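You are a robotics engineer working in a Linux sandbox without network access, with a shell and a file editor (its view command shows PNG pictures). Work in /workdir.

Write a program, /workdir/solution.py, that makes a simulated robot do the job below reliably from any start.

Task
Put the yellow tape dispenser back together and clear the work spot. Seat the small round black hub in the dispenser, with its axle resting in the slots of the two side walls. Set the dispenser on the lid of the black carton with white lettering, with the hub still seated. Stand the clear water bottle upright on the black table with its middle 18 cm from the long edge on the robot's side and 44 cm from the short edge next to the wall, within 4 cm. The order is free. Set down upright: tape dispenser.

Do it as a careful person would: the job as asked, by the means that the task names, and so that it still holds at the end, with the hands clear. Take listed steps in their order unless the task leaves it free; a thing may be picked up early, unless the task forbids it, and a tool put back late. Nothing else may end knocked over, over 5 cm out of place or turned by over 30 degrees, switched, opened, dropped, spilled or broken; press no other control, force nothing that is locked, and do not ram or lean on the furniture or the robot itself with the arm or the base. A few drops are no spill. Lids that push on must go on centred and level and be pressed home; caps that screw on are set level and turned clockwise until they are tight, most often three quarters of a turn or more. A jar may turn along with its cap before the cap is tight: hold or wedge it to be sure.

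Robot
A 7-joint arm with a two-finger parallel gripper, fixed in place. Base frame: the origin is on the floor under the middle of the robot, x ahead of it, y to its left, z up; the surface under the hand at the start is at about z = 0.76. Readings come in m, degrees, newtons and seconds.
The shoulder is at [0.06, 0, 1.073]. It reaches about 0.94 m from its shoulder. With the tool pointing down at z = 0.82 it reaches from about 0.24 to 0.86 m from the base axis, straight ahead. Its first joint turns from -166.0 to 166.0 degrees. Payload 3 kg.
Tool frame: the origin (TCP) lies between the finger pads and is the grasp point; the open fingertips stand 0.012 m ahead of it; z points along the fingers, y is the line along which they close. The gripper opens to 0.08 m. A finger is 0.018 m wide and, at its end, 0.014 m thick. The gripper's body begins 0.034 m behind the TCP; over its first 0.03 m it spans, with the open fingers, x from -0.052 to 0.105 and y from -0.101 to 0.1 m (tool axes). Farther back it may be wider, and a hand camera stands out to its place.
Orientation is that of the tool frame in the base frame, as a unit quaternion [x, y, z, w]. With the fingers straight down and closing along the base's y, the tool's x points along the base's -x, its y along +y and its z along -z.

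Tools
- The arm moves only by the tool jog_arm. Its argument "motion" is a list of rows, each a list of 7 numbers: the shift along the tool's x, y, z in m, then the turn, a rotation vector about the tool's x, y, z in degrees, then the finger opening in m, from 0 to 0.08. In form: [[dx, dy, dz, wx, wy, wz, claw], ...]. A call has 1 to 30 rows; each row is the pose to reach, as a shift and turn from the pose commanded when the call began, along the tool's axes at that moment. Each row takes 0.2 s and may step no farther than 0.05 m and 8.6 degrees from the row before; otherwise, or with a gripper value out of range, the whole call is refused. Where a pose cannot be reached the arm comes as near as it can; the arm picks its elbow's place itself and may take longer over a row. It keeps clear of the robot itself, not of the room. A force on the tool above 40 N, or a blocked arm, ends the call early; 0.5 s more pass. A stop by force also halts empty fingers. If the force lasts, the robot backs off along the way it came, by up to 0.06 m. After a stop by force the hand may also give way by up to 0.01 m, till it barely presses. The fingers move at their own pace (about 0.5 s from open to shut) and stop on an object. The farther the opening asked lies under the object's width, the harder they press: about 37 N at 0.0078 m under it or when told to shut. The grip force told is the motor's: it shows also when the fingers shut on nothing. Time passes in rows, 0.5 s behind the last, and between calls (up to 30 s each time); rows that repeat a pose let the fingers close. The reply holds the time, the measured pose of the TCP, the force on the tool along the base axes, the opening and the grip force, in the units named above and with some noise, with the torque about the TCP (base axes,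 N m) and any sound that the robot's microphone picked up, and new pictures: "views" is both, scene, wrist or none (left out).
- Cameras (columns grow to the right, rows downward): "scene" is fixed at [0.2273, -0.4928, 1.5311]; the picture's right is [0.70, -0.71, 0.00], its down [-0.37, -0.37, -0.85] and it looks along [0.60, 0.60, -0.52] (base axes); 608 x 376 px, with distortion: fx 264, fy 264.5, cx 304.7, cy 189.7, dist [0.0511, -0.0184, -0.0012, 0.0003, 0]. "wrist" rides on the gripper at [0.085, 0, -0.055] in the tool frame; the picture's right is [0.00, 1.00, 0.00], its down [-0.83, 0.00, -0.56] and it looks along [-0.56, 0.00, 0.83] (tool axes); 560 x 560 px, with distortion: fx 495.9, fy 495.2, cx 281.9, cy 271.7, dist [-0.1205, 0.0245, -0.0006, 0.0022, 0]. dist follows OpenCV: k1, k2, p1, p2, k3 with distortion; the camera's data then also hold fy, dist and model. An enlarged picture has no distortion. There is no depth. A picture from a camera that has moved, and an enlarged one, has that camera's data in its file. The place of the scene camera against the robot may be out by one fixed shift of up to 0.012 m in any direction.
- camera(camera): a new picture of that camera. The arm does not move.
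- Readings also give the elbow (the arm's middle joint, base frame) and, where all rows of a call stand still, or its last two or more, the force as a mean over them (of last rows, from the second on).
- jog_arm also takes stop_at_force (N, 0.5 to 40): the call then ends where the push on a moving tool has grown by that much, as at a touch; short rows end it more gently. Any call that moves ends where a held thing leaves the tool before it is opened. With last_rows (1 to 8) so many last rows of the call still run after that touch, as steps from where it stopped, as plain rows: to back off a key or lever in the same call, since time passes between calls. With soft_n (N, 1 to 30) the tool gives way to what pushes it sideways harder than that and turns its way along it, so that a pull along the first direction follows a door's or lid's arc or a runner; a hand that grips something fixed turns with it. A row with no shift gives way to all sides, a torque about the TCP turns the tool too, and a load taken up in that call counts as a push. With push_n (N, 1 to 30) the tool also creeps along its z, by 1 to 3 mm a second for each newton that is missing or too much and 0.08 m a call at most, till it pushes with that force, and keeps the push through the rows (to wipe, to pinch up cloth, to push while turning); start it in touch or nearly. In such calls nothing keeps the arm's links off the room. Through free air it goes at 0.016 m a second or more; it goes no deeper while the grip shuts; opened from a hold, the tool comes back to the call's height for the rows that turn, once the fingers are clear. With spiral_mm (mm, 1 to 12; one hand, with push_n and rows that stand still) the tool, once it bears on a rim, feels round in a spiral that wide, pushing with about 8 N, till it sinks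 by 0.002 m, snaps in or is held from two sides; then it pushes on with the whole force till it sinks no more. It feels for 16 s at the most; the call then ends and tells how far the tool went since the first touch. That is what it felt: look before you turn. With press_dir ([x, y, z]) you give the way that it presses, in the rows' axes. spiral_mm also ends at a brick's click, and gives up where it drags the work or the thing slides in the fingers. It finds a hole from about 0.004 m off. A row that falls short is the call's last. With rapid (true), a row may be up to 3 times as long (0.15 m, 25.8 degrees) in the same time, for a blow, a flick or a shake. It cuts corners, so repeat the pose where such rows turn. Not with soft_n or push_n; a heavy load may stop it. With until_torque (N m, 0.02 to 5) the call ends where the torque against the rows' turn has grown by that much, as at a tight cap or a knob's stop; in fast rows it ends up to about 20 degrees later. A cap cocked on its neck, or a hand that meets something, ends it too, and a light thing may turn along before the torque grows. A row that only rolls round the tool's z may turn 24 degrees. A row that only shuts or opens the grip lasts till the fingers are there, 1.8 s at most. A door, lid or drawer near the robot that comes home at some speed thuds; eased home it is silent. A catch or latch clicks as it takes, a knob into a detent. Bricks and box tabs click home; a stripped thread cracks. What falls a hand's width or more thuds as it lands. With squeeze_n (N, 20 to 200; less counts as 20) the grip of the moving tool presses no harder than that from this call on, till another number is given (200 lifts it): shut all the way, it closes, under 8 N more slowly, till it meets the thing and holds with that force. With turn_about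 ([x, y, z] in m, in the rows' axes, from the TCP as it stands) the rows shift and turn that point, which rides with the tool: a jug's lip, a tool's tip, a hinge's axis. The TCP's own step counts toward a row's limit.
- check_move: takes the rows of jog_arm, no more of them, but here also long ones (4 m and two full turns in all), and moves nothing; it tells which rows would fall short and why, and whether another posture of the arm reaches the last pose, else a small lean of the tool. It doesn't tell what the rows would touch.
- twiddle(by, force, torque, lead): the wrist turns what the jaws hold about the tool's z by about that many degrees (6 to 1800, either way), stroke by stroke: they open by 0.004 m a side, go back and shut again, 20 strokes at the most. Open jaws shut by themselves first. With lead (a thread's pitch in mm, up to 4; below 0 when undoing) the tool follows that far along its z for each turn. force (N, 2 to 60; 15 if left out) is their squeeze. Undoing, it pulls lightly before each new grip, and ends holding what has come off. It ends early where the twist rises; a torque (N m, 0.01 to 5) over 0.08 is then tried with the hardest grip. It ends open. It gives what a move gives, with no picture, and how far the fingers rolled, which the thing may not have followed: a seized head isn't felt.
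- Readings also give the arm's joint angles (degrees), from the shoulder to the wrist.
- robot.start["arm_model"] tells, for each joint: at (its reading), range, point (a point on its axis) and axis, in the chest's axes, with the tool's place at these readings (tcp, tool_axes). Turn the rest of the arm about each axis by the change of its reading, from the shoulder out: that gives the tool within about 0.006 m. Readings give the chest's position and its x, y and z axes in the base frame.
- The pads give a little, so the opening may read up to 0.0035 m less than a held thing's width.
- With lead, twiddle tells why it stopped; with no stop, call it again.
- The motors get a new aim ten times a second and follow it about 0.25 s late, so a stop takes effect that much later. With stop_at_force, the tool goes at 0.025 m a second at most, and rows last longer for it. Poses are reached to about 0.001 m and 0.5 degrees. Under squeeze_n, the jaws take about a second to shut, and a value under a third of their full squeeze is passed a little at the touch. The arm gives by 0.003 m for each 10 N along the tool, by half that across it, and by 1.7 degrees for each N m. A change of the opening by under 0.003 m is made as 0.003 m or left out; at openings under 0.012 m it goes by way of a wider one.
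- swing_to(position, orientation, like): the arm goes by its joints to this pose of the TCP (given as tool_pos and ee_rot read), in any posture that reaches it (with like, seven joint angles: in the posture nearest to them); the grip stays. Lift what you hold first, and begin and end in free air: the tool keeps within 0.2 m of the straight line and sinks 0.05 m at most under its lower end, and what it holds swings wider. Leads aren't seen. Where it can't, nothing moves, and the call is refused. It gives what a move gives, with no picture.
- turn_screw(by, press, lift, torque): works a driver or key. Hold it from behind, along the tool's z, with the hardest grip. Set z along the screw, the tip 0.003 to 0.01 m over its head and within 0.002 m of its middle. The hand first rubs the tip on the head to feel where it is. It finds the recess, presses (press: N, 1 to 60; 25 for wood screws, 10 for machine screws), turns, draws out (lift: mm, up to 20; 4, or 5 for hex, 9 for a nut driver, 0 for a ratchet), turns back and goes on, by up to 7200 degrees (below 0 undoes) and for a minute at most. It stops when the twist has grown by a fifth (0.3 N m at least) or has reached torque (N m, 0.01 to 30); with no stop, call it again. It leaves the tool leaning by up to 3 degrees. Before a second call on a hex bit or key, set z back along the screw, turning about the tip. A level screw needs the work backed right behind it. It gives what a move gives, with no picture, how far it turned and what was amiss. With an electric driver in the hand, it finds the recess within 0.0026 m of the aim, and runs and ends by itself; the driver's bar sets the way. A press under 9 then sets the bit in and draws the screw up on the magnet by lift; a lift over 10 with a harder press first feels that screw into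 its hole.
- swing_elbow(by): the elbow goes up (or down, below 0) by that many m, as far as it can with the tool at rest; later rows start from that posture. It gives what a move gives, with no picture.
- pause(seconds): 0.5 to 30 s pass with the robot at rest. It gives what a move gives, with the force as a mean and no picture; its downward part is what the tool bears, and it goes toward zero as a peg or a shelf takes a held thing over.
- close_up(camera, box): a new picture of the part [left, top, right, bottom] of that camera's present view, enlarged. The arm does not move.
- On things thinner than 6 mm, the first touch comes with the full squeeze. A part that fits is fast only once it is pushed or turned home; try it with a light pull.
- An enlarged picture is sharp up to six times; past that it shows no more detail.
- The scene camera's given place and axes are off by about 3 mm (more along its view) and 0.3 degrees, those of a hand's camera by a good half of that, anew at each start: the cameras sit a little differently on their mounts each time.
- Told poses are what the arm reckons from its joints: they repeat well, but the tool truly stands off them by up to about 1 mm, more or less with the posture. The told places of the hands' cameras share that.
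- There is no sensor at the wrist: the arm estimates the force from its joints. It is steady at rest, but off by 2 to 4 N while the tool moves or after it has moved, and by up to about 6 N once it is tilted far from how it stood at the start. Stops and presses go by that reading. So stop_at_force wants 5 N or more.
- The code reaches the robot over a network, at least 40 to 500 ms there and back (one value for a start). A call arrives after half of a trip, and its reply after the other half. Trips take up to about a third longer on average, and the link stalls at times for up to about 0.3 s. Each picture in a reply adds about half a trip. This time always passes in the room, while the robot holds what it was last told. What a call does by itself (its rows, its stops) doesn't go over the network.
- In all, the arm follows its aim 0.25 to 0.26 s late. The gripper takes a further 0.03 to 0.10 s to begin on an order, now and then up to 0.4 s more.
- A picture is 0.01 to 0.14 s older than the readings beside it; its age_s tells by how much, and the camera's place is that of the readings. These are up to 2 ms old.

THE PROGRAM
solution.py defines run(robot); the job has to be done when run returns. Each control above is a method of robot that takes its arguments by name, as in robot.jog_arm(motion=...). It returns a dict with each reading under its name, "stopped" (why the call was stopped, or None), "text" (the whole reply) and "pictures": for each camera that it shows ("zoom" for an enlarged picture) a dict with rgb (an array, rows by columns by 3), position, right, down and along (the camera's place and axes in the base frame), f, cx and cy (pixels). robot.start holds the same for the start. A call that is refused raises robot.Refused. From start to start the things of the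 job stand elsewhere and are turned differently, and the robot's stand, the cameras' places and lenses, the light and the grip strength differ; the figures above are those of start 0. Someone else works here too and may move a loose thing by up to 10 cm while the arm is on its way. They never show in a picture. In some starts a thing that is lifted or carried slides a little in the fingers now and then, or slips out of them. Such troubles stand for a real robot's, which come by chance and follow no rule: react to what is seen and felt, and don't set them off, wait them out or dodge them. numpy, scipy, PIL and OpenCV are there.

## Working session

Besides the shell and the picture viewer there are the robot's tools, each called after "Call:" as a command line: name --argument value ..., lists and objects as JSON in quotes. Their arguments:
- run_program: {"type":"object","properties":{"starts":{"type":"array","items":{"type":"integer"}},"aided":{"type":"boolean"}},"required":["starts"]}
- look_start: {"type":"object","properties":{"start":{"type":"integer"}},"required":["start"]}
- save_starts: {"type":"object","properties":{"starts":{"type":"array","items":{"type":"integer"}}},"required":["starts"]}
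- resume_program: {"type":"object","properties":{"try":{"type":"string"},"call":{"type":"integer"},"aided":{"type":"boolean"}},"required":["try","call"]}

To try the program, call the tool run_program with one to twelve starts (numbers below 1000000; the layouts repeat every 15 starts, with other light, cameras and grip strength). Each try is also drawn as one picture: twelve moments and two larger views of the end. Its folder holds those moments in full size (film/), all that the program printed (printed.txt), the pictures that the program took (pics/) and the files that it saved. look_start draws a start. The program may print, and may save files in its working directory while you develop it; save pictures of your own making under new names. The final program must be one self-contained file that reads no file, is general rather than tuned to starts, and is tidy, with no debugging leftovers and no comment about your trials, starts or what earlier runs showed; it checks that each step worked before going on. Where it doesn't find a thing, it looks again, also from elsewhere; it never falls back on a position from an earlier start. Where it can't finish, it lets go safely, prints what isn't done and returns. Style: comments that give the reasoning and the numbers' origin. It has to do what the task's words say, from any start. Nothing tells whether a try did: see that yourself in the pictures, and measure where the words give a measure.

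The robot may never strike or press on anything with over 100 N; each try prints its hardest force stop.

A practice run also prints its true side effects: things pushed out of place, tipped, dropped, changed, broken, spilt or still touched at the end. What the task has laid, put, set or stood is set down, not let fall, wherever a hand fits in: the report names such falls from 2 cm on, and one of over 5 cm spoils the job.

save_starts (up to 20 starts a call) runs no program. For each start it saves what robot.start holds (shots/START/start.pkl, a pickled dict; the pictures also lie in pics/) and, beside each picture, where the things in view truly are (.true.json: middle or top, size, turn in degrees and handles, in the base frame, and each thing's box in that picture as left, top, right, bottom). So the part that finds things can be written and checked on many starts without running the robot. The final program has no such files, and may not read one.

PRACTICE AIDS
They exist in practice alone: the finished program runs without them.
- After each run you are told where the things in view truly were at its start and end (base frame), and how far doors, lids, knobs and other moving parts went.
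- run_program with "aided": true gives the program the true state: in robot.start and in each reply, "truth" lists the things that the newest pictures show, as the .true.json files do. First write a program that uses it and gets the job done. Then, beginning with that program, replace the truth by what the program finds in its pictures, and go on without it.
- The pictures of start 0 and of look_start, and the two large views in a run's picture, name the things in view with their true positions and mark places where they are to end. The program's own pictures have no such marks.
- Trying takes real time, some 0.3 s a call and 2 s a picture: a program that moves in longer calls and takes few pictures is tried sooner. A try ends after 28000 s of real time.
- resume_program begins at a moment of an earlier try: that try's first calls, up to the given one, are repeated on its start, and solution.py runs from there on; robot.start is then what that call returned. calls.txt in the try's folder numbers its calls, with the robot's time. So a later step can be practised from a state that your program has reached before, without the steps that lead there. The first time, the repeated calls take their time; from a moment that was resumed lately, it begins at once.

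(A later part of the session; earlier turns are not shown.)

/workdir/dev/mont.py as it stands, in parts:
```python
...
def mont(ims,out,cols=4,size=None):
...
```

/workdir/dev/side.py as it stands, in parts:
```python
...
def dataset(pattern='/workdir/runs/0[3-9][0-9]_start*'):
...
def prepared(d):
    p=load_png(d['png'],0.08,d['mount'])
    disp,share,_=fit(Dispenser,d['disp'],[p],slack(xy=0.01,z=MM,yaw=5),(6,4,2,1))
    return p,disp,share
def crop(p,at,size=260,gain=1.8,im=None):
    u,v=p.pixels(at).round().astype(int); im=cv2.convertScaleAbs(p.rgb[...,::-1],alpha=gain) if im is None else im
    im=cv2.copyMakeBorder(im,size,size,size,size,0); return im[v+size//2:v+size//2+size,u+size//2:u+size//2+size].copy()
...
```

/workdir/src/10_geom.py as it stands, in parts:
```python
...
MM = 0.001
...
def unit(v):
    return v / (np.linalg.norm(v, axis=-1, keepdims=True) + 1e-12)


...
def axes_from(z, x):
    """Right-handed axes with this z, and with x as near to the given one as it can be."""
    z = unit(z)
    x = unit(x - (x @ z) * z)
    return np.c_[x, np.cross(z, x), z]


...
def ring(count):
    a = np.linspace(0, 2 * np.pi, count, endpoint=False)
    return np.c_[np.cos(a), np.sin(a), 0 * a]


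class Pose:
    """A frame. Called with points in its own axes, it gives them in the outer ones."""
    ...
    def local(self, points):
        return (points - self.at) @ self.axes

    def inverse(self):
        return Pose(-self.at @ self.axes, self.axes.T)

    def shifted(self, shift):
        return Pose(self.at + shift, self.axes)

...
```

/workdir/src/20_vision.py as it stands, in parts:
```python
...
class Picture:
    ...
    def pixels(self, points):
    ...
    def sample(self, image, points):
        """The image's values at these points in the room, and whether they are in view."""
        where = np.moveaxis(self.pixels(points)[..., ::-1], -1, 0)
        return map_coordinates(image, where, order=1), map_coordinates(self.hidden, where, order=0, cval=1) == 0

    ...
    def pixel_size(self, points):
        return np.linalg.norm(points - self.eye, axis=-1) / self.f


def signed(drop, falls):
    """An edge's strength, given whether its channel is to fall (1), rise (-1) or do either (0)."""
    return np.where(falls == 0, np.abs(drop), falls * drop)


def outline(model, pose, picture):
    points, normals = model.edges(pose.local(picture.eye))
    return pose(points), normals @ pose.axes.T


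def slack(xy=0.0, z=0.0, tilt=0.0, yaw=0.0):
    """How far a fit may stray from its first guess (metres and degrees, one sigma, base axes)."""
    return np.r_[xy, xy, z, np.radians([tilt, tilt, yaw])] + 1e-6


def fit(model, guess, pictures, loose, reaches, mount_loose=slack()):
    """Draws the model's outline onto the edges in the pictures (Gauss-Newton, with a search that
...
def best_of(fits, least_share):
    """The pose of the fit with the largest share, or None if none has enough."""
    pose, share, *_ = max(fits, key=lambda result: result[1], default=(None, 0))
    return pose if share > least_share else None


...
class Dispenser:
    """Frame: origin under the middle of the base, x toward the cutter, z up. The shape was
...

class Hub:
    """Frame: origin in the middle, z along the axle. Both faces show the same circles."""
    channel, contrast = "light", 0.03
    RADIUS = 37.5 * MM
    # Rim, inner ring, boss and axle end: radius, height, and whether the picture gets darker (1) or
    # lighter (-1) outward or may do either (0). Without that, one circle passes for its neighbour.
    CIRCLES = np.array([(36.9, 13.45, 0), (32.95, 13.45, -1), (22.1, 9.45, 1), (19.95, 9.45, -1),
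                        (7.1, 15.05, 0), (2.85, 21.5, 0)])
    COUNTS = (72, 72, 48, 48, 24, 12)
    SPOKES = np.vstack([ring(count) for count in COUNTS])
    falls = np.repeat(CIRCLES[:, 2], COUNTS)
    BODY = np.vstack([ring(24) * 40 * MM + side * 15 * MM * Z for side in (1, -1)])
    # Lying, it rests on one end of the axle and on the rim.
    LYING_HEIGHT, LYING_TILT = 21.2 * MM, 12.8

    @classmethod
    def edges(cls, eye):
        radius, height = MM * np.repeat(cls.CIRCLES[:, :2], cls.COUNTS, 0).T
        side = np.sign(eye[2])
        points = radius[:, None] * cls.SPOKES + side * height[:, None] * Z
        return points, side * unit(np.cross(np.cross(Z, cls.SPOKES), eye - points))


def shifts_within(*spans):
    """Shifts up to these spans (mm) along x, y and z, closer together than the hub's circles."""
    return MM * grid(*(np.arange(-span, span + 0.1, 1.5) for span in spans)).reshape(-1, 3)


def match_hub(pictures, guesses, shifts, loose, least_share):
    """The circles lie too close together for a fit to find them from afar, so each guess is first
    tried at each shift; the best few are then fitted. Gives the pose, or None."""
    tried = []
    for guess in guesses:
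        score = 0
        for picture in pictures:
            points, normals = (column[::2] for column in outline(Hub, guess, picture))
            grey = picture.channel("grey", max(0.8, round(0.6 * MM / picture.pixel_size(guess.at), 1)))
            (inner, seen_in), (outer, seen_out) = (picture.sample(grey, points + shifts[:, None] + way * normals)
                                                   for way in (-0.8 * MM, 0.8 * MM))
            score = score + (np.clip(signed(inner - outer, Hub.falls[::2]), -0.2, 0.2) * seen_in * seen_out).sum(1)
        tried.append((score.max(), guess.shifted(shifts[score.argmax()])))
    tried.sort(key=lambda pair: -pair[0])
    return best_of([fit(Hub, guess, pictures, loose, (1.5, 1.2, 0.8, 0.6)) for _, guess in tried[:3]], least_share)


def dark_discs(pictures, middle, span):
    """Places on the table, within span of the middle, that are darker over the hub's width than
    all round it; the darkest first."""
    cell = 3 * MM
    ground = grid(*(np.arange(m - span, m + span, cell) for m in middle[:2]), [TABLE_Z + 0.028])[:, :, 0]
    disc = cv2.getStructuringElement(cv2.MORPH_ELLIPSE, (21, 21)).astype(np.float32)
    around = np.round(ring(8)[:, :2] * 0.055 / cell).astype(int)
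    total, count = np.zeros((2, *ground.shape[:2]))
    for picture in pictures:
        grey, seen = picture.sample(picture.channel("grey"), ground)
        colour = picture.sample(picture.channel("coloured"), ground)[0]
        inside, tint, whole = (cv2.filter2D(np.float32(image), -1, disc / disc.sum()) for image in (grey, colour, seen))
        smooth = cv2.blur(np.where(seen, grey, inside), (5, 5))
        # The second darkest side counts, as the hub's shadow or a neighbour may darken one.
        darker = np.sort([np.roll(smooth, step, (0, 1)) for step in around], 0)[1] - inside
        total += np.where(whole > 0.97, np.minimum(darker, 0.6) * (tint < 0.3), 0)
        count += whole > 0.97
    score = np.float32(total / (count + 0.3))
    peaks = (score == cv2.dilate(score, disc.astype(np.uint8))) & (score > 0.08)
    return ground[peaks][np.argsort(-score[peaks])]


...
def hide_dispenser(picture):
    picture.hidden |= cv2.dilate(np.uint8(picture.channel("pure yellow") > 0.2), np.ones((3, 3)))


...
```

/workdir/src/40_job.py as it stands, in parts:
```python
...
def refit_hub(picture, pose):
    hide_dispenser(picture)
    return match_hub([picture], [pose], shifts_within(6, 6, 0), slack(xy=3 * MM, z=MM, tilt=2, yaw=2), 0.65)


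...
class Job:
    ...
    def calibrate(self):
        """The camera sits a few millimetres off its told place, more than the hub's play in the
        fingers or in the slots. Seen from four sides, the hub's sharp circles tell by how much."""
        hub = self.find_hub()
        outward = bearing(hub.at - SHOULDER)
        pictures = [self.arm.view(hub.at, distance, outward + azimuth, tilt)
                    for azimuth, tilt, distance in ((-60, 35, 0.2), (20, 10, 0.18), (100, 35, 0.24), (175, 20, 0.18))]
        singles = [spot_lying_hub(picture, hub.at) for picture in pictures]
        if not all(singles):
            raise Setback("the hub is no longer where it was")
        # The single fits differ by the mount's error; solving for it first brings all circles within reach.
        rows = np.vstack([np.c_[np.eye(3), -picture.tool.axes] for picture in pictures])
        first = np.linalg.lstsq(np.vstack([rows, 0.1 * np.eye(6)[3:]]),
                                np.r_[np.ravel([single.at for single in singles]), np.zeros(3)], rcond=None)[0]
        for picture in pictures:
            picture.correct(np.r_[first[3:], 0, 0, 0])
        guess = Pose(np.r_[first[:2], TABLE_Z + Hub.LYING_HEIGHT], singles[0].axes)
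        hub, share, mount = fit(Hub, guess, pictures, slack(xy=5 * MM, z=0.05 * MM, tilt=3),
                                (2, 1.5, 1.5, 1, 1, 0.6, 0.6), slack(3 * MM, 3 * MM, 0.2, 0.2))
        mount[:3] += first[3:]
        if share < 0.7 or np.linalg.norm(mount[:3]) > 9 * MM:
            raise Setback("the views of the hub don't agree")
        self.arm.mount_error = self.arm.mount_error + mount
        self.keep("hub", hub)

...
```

View /tmp/a.png

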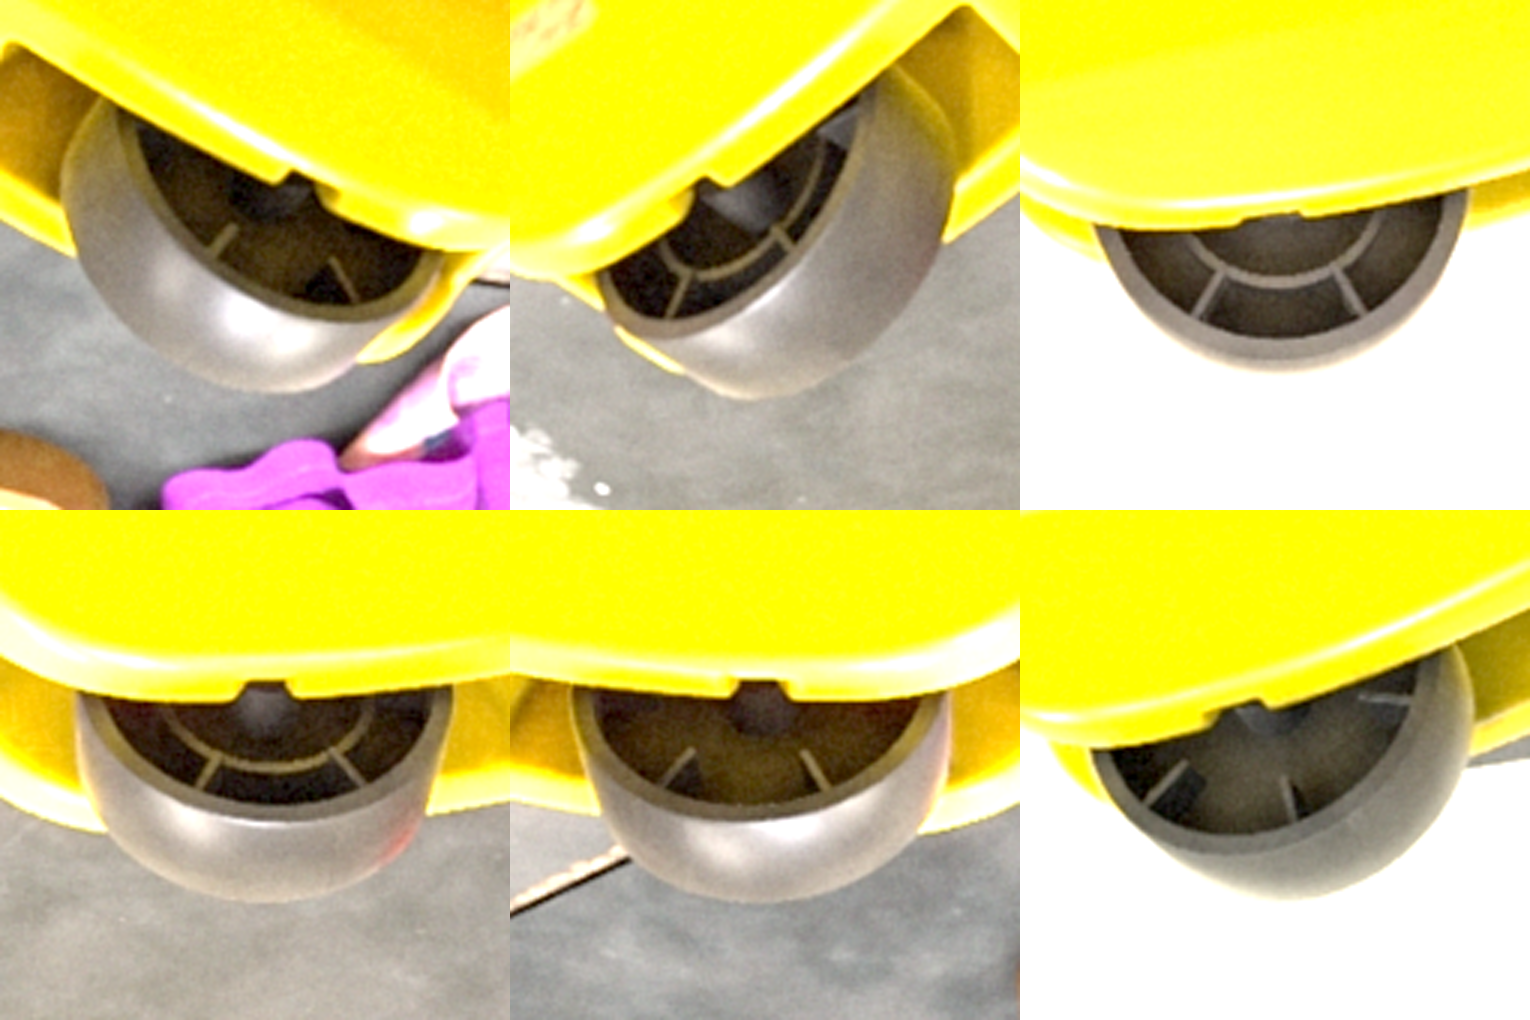

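```bash
cd /workdir; cp -r src src_bak_041; python3 - <<'E'
s=open('src/20_vision.py').read()
a=s.index('class Hub:'); b=s.index('def shifts_within')
s=s[:a]+'''class Hub:
    """Frame: origin in the middle, z along the axle."""
    RADIUS = 37.5 * MM
    BODY = np.vstack([ring(24) * 40 * MM + side * 15 * MM * Z for side in (1, -1)])
    # Lying, it rests on one end of the axle and on the rim.
    LYING_HEIGHT, LYING_TILT = 21.2 * MM, 12.8


class HubFace:
    """The circles on the face of the hub that is turned to the eye. For each: radius, height, number of
    points, and whether the picture gets darker (1) or lighter (-1) outward or may do either (0).
    Without that last, one circle passes for its neighbour."""
    channel, contrast = "light", 0.03

    def __init__(self, *circles):
        counts = [circle[2] for circle in circles]
        self.radius, self.height, _, self.falls = np.repeat(circles, counts, 0).T
        self.spokes = np.vstack([ring(count) for count in counts])

    def edges(self, eye):
        side = np.sign(eye[2])
        points = MM * (self.radius[:, None] * self.spokes + side * self.height[:, None] * Z)
        return points, side * unit(np.cross(np.cross(Z, self.spokes), eye - points))


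# Both faces show the rim, a boss and the axle's end; only one has an inner ring as well.
HUB_CIRCLES = (36.9, 13.45, 72, 0), (32.95, 13.45, 72, -1), (7.1, 15.05, 24, 0), (2.85, 21.5, 12, 0)
PLAIN_FACE = HubFace(*HUB_CIRCLES)
RINGED_FACE = HubFace(*HUB_CIRCLES, (22.1, 9.45, 48, 1), (19.95, 9.45, 48, -1))


'''+s[b:]
a=s.index('def match_hub('); b=s.index('def dark_discs')
s=s[:a]+'''def match_face(face, picture, guesses, shifts, loose, least_share):
    """The circles lie too close together for a fit to find them from afar, so each guess is first
    tried at each shift; the best few are then fitted. Gives the pose, or None."""
    tried = []
    for guess in guesses:
        points, normals = (column[::2] for column in outline(face, guess, picture))
        grey = picture.channel("grey", max(0.8, round(0.6 * MM / picture.pixel_size(guess.at), 1)))
        (inner, seen_in), (outer, seen_out) = (picture.sample(grey, points + shifts[:, None] + way * normals)
                                               for way in (-0.8 * MM, 0.8 * MM))
        score = (np.clip(signed(inner - outer, face.falls[::2]), -0.2, 0.2) * seen_in * seen_out).sum(1)
        tried.append((score.max(), guess.shifted(shifts[score.argmax()])))
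    tried.sort(key=lambda pair: -pair[0])
    return best_of([fit(face, guess, [picture], loose, (1.5, 1.2, 0.8, 0.6)) for _, guess in tried[:3]], least_share)


def match_hub(picture, guesses, shifts, loose, least_share):
    """The plain face has fewer circles to tell it from other round things, so more of them must fit."""
    return (match_face(RINGED_FACE, picture, guesses, shifts, loose, least_share)
            or match_face(PLAIN_FACE, picture, guesses, shifts, loose, least_share + 0.1))


'''+s[b:]
s=s.replace('match_hub([picture],','match_hub(picture,')
open('src/20_vision.py','w').write(s)
s=open('src/40_job.py').read()
s=s.replace('match_hub([picture],','match_hub(picture,').replace('fit(Hub, guess, pictures','fit(RINGED_FACE, guess, pictures')
open('src/40_job.py','w').write(s)
E
cd dev; cat > t8.py <<'E'
from side import *
import lib
D=dataset()
sh=[]
_f=lib.fit
def ff(*a,**k):
    r=_f(*a,**k); sh.append(r[1]); return r
lib.fit=ff
def one(face,p,disp,off,span):
    sh.clear(); g=Pose(disp(Dispenser.SEAT+MM*np.array(off)),axes_from(disp.y,Z))
    h=lib.match_face(face,p,[g],shifts_within(*span)@disp.axes.T,slack(MM,MM,2,2),0)
    return (max(sh),((disp.inverse()@h).at-Dispenser.SEAT-0*MM*np.array(off))*1e3) if h else (0,np.zeros(3))
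for d in D:
    p,disp,share=prepared(d); hide_dispenser(p)
    tag=d['png'].split('/')[3][:3]+'_'+d['png'].split('/')[3][9:]+'/'+d['png'].split('/')[-1][:-10]
    e=disp.local(p.eye)-Dispenser.SEAT; off=np.degrees(np.arccos(abs(e[1])/np.linalg.norm(e)))
    a=one(PLAIN_FACE,p,disp,(0,0,1),(1.5,1.5,1.5)); w=one(PLAIN_FACE,p,disp,(0,0,7.5),(33,1.5,9)); r=one(RINGED_FACE,p,disp,(0,0,7.5),(33,1.5,9))
    neg=max(one(PLAIN_FACE,p,disp,(x,0,-z),(1.5,1.5,1.5))[0] for x in (-20,-12,-6,0,6,12,20) for z in (9,15))
    print(f'{tag:12s} off {off:3.0f} seat {a[0]:.2f} {a[1].round(1)!s:18s} wide {w[0]:.2f} {w[1].round(1)!s:20s} ringed {r[0]:.2f} {r[1].round(1)!s:20s} neg {neg:.2f}')
E
OMP_NUM_THREADS=1 python3 t8.py
```

```text
034_53/130   off  48 seat 0.17 [ 1.4 -0.3  2.2]   wide 0.29 [-15.3   1.3  16.6]  ringed 0.29 [-17.9   1.6  16.4]  neg 0.27
034_53/133   off  54 seat 0.74 [ 0.  -1.4  0.9]   wide 0.83 [-1.  -1.4  1. ]     ringed 0.81 [ 0.2 -1.3  1.1]     neg 0.43
034_53/177   off  58 seat 0.95 [-1.8  1.   0.9]   wide 0.95 [ 2.7 -2.   3. ]     ringed 0.84 [-2.7  1.5  0.8]     neg 0.53
034_54/134   off  52 seat 0.63 [ 0.9  1.4 -0.1]   wide 0.53 [ 2.8 -0.2  6. ]     ringed 0.32 [-8.8  1.3 13.2]     neg 0.27
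034_54/137   off  51 seat 0.97 [-0.4 -1.6  0. ]   wide 0.45 [23.9 -1.4 16.3]     ringed 0.95 [-0.5 -1.7  0.5]     neg 0.63
034_54/178   off  45 seat 0.85 [-0.3 -1.5  1.2]   wide 0.64 [10.2 -1.7 17.1]     ringed 0.92 [-0.3 -1.5  1.4]     neg 0.59
034_55/132   off  51 seat 0.87 [-0.9 -1.6  0.7]   wide 0.87 [ 0.2 -1.3  1.1]     ringed 0.92 [ 0.4 -1.5  1.1]     neg 0.40
034_56/135   off  51 seat 0.37 [-0.2  1.2  0.8]   wide 0.47 [ 1.2 -0.2  6.1]     ringed 0.50 [-0.1 -1.6  7.4]     neg 0.13
034_56/139   off  51 seat 0.84 [-1.5 -1.6 -0.4]   wide 0.84 [-1.4 -1.5 -0.1]     ringed 0.86 [-1.4 -1.5 -0.1]     neg 0.33
034_56/177   off  36 seat 0.85 [-0.7 -1.8  0.8]   wide 0.46 [10.4 -1.4 11.5]     ringed 0.91 [-0.  -1.4  1.4]     neg 0.57
034_57/142   off  51 seat 0.77 [-1.  -1.5  0.6]   wide 0.44 [25.6 -1.8 16.7]     ringed 0.95 [-0.2 -1.6  0.3]     neg 0.33
034_57/184   off  35 seat 0.86 [-0.1 -1.5  1. ]   wide 0.49 [ 8.8  0.1 11.8]     ringed 0.89 [-0.  -1.5  1.3]     neg 0.47
034_58/170   off  64 seat 0.00 [0. 0. 0.]         wide 0.23 [ 6.  -1.6 12. ]     ringed 0.18 [1.8 1.6 8.8]        neg 0.43
034_58/174   off  43 seat 0.93 [0.2 1.6 2.2]      wide 0.93 [-0.9 -1.5 -0.1]     ringed 0.93 [0.1 0.1 1.2]        neg 0.27
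034_58/214   off  17 seat 0.64 [0.1 1.7 2.1]      wide 0.63 [ 0.1 -1.4  1.4]     ringed 0.75 [ 0.1 -1.4  1.3]     neg 0.53
034_59/144   off  51 seat 0.87 [ 0.1 -1.4  0.8]   wide 0.46 [24.  -1.5 16.3]     ringed 0.91 [ 1.2 -0.1  1.8]     neg 0.53
034_59/185   off  34 seat 0.93 [-0.  -1.5  1.1]   wide 0.40 [ 7.8 -0.1 10.6]     ringed 0.95 [ 0.1 -1.4  1.3]     neg 0.68
034_61/137   off  48 seat 0.23 [-1.4  1.   1.9]   wide 0.23 [-6.9 -0.4  7.7]     ringed 0.27 [-20.8   1.7  12.2]  neg 0.07
034_61/141   off  55 seat 0.93 [ 0.5 -0.   1.9]   wide 0.93 [ 0.3 -0.2  1.4]     ringed 0.93 [ 0.1 -1.2  1. ]     neg 0.30
034_61/185   off  58 seat 0.90 [ 1.2 -0.5  2.4]   wide 0.90 [-0.5  0.7  1.6]     ringed 0.86 [-0.5  0.7  1.6]     neg 0.37
040_51/137   off  51 seat 0.63 [-1.  -0.4  1. ]   wide 0.85 [-0.8 -0.4  1.4]     ringed 0.93 [ 0.3 -1.5  1.1]     neg 0.57
040_51/183   off  45 seat 0.85 [-1.4 -1.5  0.8]   wide 0.52 [ 9.6 -2.4 17.2]     ringed 0.84 [0.1 1.  3.2]        neg 0.65
040_52/150   off  51 seat 0.90 [ 0.  -1.6  1.1]   wide 0.88 [-0.1 -1.8  0.5]     ringed 0.93 [ 0.4 -1.7  1.3]     neg 0.47
040_52/199   off  35 seat 0.86 [-0.2 -1.4  0.9]   wide 0.45 [ 9.1 -1.2 11.3]     ringed 0.89 [ 0.3 -0.1  1.3]     neg 0.63
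040_55/138   off  51 seat 0.88 [-0.2 -1.7 -0.1]   wide 0.34 [25.3 -1.1 16.4]     ringed 0.92 [-0.1 -1.8  0.3]     neg 0.33
040_55/184   off  58 seat 0.86 [ 1.4 -0.3  2.3]   wide 0.83 [0.6 0.2 2. ]        ringed 0.65 [0.5 0.1 2. ]        neg 0.40
040_63/147   off  52 seat 0.10 [-0.   1.4  0.9]   wide 0.31 [-33.   -1.3  16.7]  ringed 0.23 [-33.   -1.3  16.7]  neg 0.17
040_63/151   off  52 seat 0.90 [-0.  -1.3  0.8]   wide 0.80 [-1.   0.1  2.6]     ringed 0.60 [-3.3  0.1  4.6]     neg 0.23
040_63/291   off  64 seat 0.00 [0. 0. 0.]         wide 0.31 [-13.7   1.5  15.3]  ringed 0.30 [-9.1 -1.8 14.9]     neg 0.37
040_63/295   off  43 seat 1.00 [-0.  -1.4  0.8]   wide 0.59 [-2.8 -0.1  4.5]     ringed 0.50 [-0.2 -0.   6. ]     neg 0.20
040_63/443   off  43 seat 0.50 [0.2 1.1 1.9]      wide 0.37 [-3.1  1.4  4.3]     ringed 0.50 [-2.7  1.5  4.3]     neg 0.07
040_63/446   off  64 seat 0.27 [-1.3 -1.1  1.9]   wide 0.33 [-28.6  -1.4  16.5]  ringed 0.29 [-2.9  1.9 16. ]     neg 0.43
040_63/589   off  79 seat 0.23 [0.4 1.7 2. ]      wide 0.51 [-33.1  -1.6  16.7]  ringed 0.45 [-31.3   1.1  10.2]  neg 0.46
040_63/593   off  41 seat 1.00 [ 0.3 -1.3  0.8]   wide 0.62 [-2.9  0.1  4.3]     ringed 0.67 [-2.8 -1.5 16.4]     neg 0.17
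040_63/602   off  41 seat 0.37 [0.3 1.  1.9]      wide 0.43 [-1.5  1.4  4.4]     ringed 0.46 [-0.2  1.4 16.5]     neg 0.10
040_63/605   off  79 seat 0.43 [-1.2 -1.2  0.5]   wide 0.52 [-12.4  -0.7  13.8]  ringed 0.40 [-15.5  -1.2  11.3]  neg 0.59
040_63/738   off  52 seat 0.17 [0.  1.4 0.8]      wide 0.33 [-33.   -1.4  16.6]  ringed 0.24 [-33.   -1.2  16.8]  neg 0.10
040_63/741   off  52 seat 0.87 [-1.2 -1.5  0.7]   wide 0.50 [-3.1  1.5  6.1]     ringed 0.38 [-3.3  1.8  7.4]     neg 0.23
040_63/878   off  64 seat 0.00 [0. 0. 0.]         wide 0.33 [-12.2  -0.2  15.3]  ringed 0.29 [-13.5   1.5  16.2]  neg 0.29
040_63/881   off  43 seat 0.94 [-0.8  0.1  2.1]   wide 0.64 [-2.9 -0.1  4.5]     ringed 0.66 [-3.3 -0.   4.8]     neg 0.30
040_63/890   off  43 seat 0.40 [ 0.3 -0.2  2.2]   wide 0.37 [-3.2  1.1  4.1]     ringed 0.58 [ 0.5 -1.5  7.3]     neg 0.07
040_63/893   off  64 seat 0.37 [-0.2 -1.1  0.9]   wide 0.38 [-27.2  -1.3  16.7]  ringed 0.32 [-27.   -1.6  16.5]  neg 0.37
040_63/1034  off  79 seat 0.23 [0.3 1.5 2. ]      wide 0.49 [-33.   -1.5  16.6]  ringed 0.39 [-22.8  -0.3  15.3]  neg 0.44
040_63/1037  off  41 seat 1.00 [ 0.3 -1.3  0.8]   wide 1.00 [0.3 0.  1.5]        ringed 0.46 [ 0.  -1.5 15. ]     neg 0.17
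040_63/1176  off  41 seat 0.47 [0.4 1.3 0.8]      wide 0.30 [-2.8 -0.3  4.1]     ringed 0.44 [-0.1  1.6 16.6]     neg 0.03
040_63/1179  off  79 seat 0.70 [ 1.6 -0.8  2.1]   wide 0.47 [-33.4   0.6  -1. ]  ringed 0.36 [-32.8  -1.8  16.3]  neg 0.53
040_63/1312  off  52 seat 0.10 [ 1.4 -0.2  2.4]   wide 0.26 [-33.5  -0.3  16.7]  ringed 0.20 [-33.5  -0.2  16.7]  neg 0.17
040_63/1315  off  52 seat 0.93 [ 0.2 -0.2  1.1]   wide 0.77 [-2.6 -1.5  1.2]     ringed 0.57 [-3.1  1.5  6. ]     neg 0.20
040_64/139   off  52 seat 0.90 [-0.3 -1.3  1. ]   wide 0.88 [-0.4 -1.5  0.4]     ringed 0.94 [-0.6 -1.5  0.5]     neg 0.50
040_64/188   off  36 seat 0.80 [-0.9 -1.6  0.7]   wide 0.39 [ 8.7  0.1 11.9]     ringed 0.88 [ 0.3 -0.1  1.4]     neg 0.53
040_65/099   off  41 seat 1.00 [-0.9  1.5  0.9]   wide 1.00 [0.  0.1 1.5]        ringed 1.00 [-0.9  1.3  1.1]     neg 0.27
040_65/149   off  34 seat 0.94 [ 0.5 -0.   2. ]   wide 0.39 [ 7.7 -1.6 10.6]     ringed 0.37 [ 7.6 -1.3 10.1]     neg 0.60
040_65/151   off  90 seat 0.67 [ 0.  -1.6 -0.6]   wide 0.15 [-30.   -0.7  16.5]  ringed 0.08 [-30.   -0.7  16.5]  neg 0.50
040_65/276   off  16 seat 0.73 [0.1 0.1 2. ]      wide 0.68 [ 0.6 -1.4  1.3]     ringed 0.55 [ 0.6 -1.5  1.5]     neg 0.44
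040_65/280   off  85 seat 0.86 [ 1.4 -0.3 -0.2]   wide 0.32 [-31.5   1.5  16.5]  ringed 0.25 [-31.6   1.2  16.5]  neg 0.94
040_65/422   off  54 seat 0.78 [-0.4 -1.8  0.2]   wide 0.78 [-0.2 -1.7  0.5]     ringed 0.66 [ 0.2 -0.1  1.4]     neg 0.62
040_66/249   off  51 seat 0.97 [-0.2 -0.3  0. ]   wide 0.97 [-0.2 -0.2  0.3]     ringed 1.00 [-0.   0.1  1.4]     neg 0.40
040_66/282   off  63 seat 0.33 [ 0.  -0.9  2. ]   wide 0.47 [-0.3  0.4  6. ]     ringed 0.53 [-0.2  0.3  6. ]     neg 0.30
040_66/285   off  43 seat 0.53 [0.8 1.1 2.2]      wide 0.61 [-0.1  1.3  5.8]     ringed 0.60 [-0.   1.3  5.8]     neg 0.17
040_66/399   off  41 seat 1.00 [-1.   1.5  2.5]   wide 1.00 [-1.   1.7  2.8]     ringed 0.98 [-1.1  1.6  2.8]     neg 0.40
040_66/428   off  41 seat 0.40 [0.1 1.3 2.3]      wide 0.53 [-1.2 -0.2  7.3]     ringed 0.58 [-2.7  1.3 16.3]     neg 0.17
040_66/432   off  79 seat 0.53 [1.6 1.4 2.3]      wide 0.44 [-27.   -1.5  16.5]  ringed 0.37 [-16.4  -2.1   1.7]  neg 0.63
040_66/573   off  52 seat 0.13 [1.3 1.4 2.5]      wide 0.33 [1.5 1.4 7.4]        ringed 0.40 [ 1.8 -1.5  8.9]     neg 0.27
040_66/576   off  51 seat 0.92 [-1.3  0.1  0.7]   wide 0.92 [-2.7 -1.4 -0.4]     ringed 0.94 [-1.2 -0.3 -0. ]     neg 0.40
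040_66/622   off  45 seat 0.88 [-1.5 -1.6  1. ]   wide 0.60 [ 9.8 -1.9 17.4]     ringed 0.92 [-1.3 -1.5  1.3]     neg 0.66
040_66/685   off  29 seat 0.94 [-0.7 -1.5  1.2]   wide 0.38 [-0.2  0.1 10.6]     ringed 0.93 [-1.1  1.4  2.7]     neg 0.60
040_67/283   off  42 seat 0.00 [0. 0. 0.]         wide 0.00 [0. 0. 0.]           ringed 0.00 [0. 0. 0.]           neg 0.00
040_67/286   off  64 seat 0.17 [ 1.3  1.5 -0.3]   wide 0.41 [-16.9   1.4   5. ]  ringed 0.33 [-15.1  -1.6   3.1]  neg 0.40
040_67/327   off  42 seat 0.95 [-0.8 -1.6  0.9]   wide 0.95 [-0.6 -0.2  1.6]     ringed 0.96 [1.1 1.4 3. ]        neg 0.33
040_67/360   off  41 seat 1.00 [ 0.4 -1.3  0.7]   wide 0.98 [0.3 0.1 1.3]        ringed 0.98 [0.  1.4 2.8]        neg 0.47
040_67/401   off  16 seat 0.69 [0.  1.6 1.8]      wide 0.65 [ 0.1 -1.4  1.2]     ringed 0.76 [ 0.2 -1.4  1.3]     neg 0.61
040_68/147   off  51 seat 0.80 [-1.1  0.1  2.1]   wide 0.43 [-6.  -1.5  4.4]     ringed 0.91 [-1.1 -1.7 -0.2]     neg 0.20
040_68/196   off  58 seat 0.88 [0.6 0.6 1.7]      wide 0.55 [2.8 0.8 4. ]        ringed 0.55 [2.7 0.7 4. ]        neg 0.30
040_68/198   off  62 seat 0.63 [-0.7 -0.5  1.5]   wide 0.61 [-1.  -0.5  1. ]     ringed 0.71 [2.  1.  2.5]        neg 0.58
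040_69/143   off  51 seat 0.91 [0.3 0.1 2.1]      wide 0.92 [ 1.2 -0.   1.8]     ringed 0.92 [ 1.2 -0.   1.7]     neg 0.33
040_69/192   off  45 seat 0.84 [-1.3 -1.5  0.9]   wide 0.50 [10.7 -2.2 17.2]     ringed 0.93 [-1.2 -1.5  1.1]     neg 0.57
040_70/174   off  51 seat 0.92 [ 1.  -1.3  1.2]   wide 0.90 [-0.1 -1.7  0.3]     ringed 0.93 [ 0.3 -1.4  1.1]     neg 0.40
040_70/221   off  63 seat 0.82 [-1.4  1.1  0.6]   wide 0.86 [ 1.4 -0.5  2.8]     ringed 0.79 [ 1.6 -0.3  2.8]     neg 0.53
```

```bash
cd /workdir/dev; cat > t7.py <<'E'
from side import *
D=dataset()
ims=[]
for d in D:
    if any(d['png'].endswith(t) for t in ('040_start63/pics/1037_wrist.png','040_start63/pics/1176_wrist.png','040_start63/pics/147_wrist.png','040_start66/pics/285_wrist.png','034_start53/pics/130_wrist.png','034_start58/pics/170_wrist.png')):
        p,disp,share=prepared(d); hide_dispenser(p); im=(255*(p.rgb[...,::-1]/120).clip(0,1)**0.7).astype(np.uint8); im[p.hidden>0]//=2
        g=Pose(disp(Dispenser.SEAT+[0,0,0.001]),axes_from(disp.y,Z)); P,N=outline(PLAIN_FACE,g,p)
        u,v=p.pixels(disp(Dispenser.SEAT+[0,0,0.015])).round().astype(int)
        c=cv2.resize(crop(p,disp(Dispenser.SEAT+[0,0,0.015]),170,im=im),None,fx=3,fy=3,interpolation=cv2.INTER_CUBIC)
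        way,found,seen=p.edges(PLAIN_FACE,P,N,0.6*MM)
        for (a,b),f,s in zip((p.pixels(P)-[u-85,v-85]+0.5)*3,found,seen): cv2.circle(c,(int(a),int(b)),1,(0,255,0) if f else (0,0,255) if s else (255,100,0),-1)
        ims.append(c)
mont(ims,'/tmp/a.png',3)
E
OMP_NUM_THREADS=1 python3 t7.py
```

```text
(no output)
```

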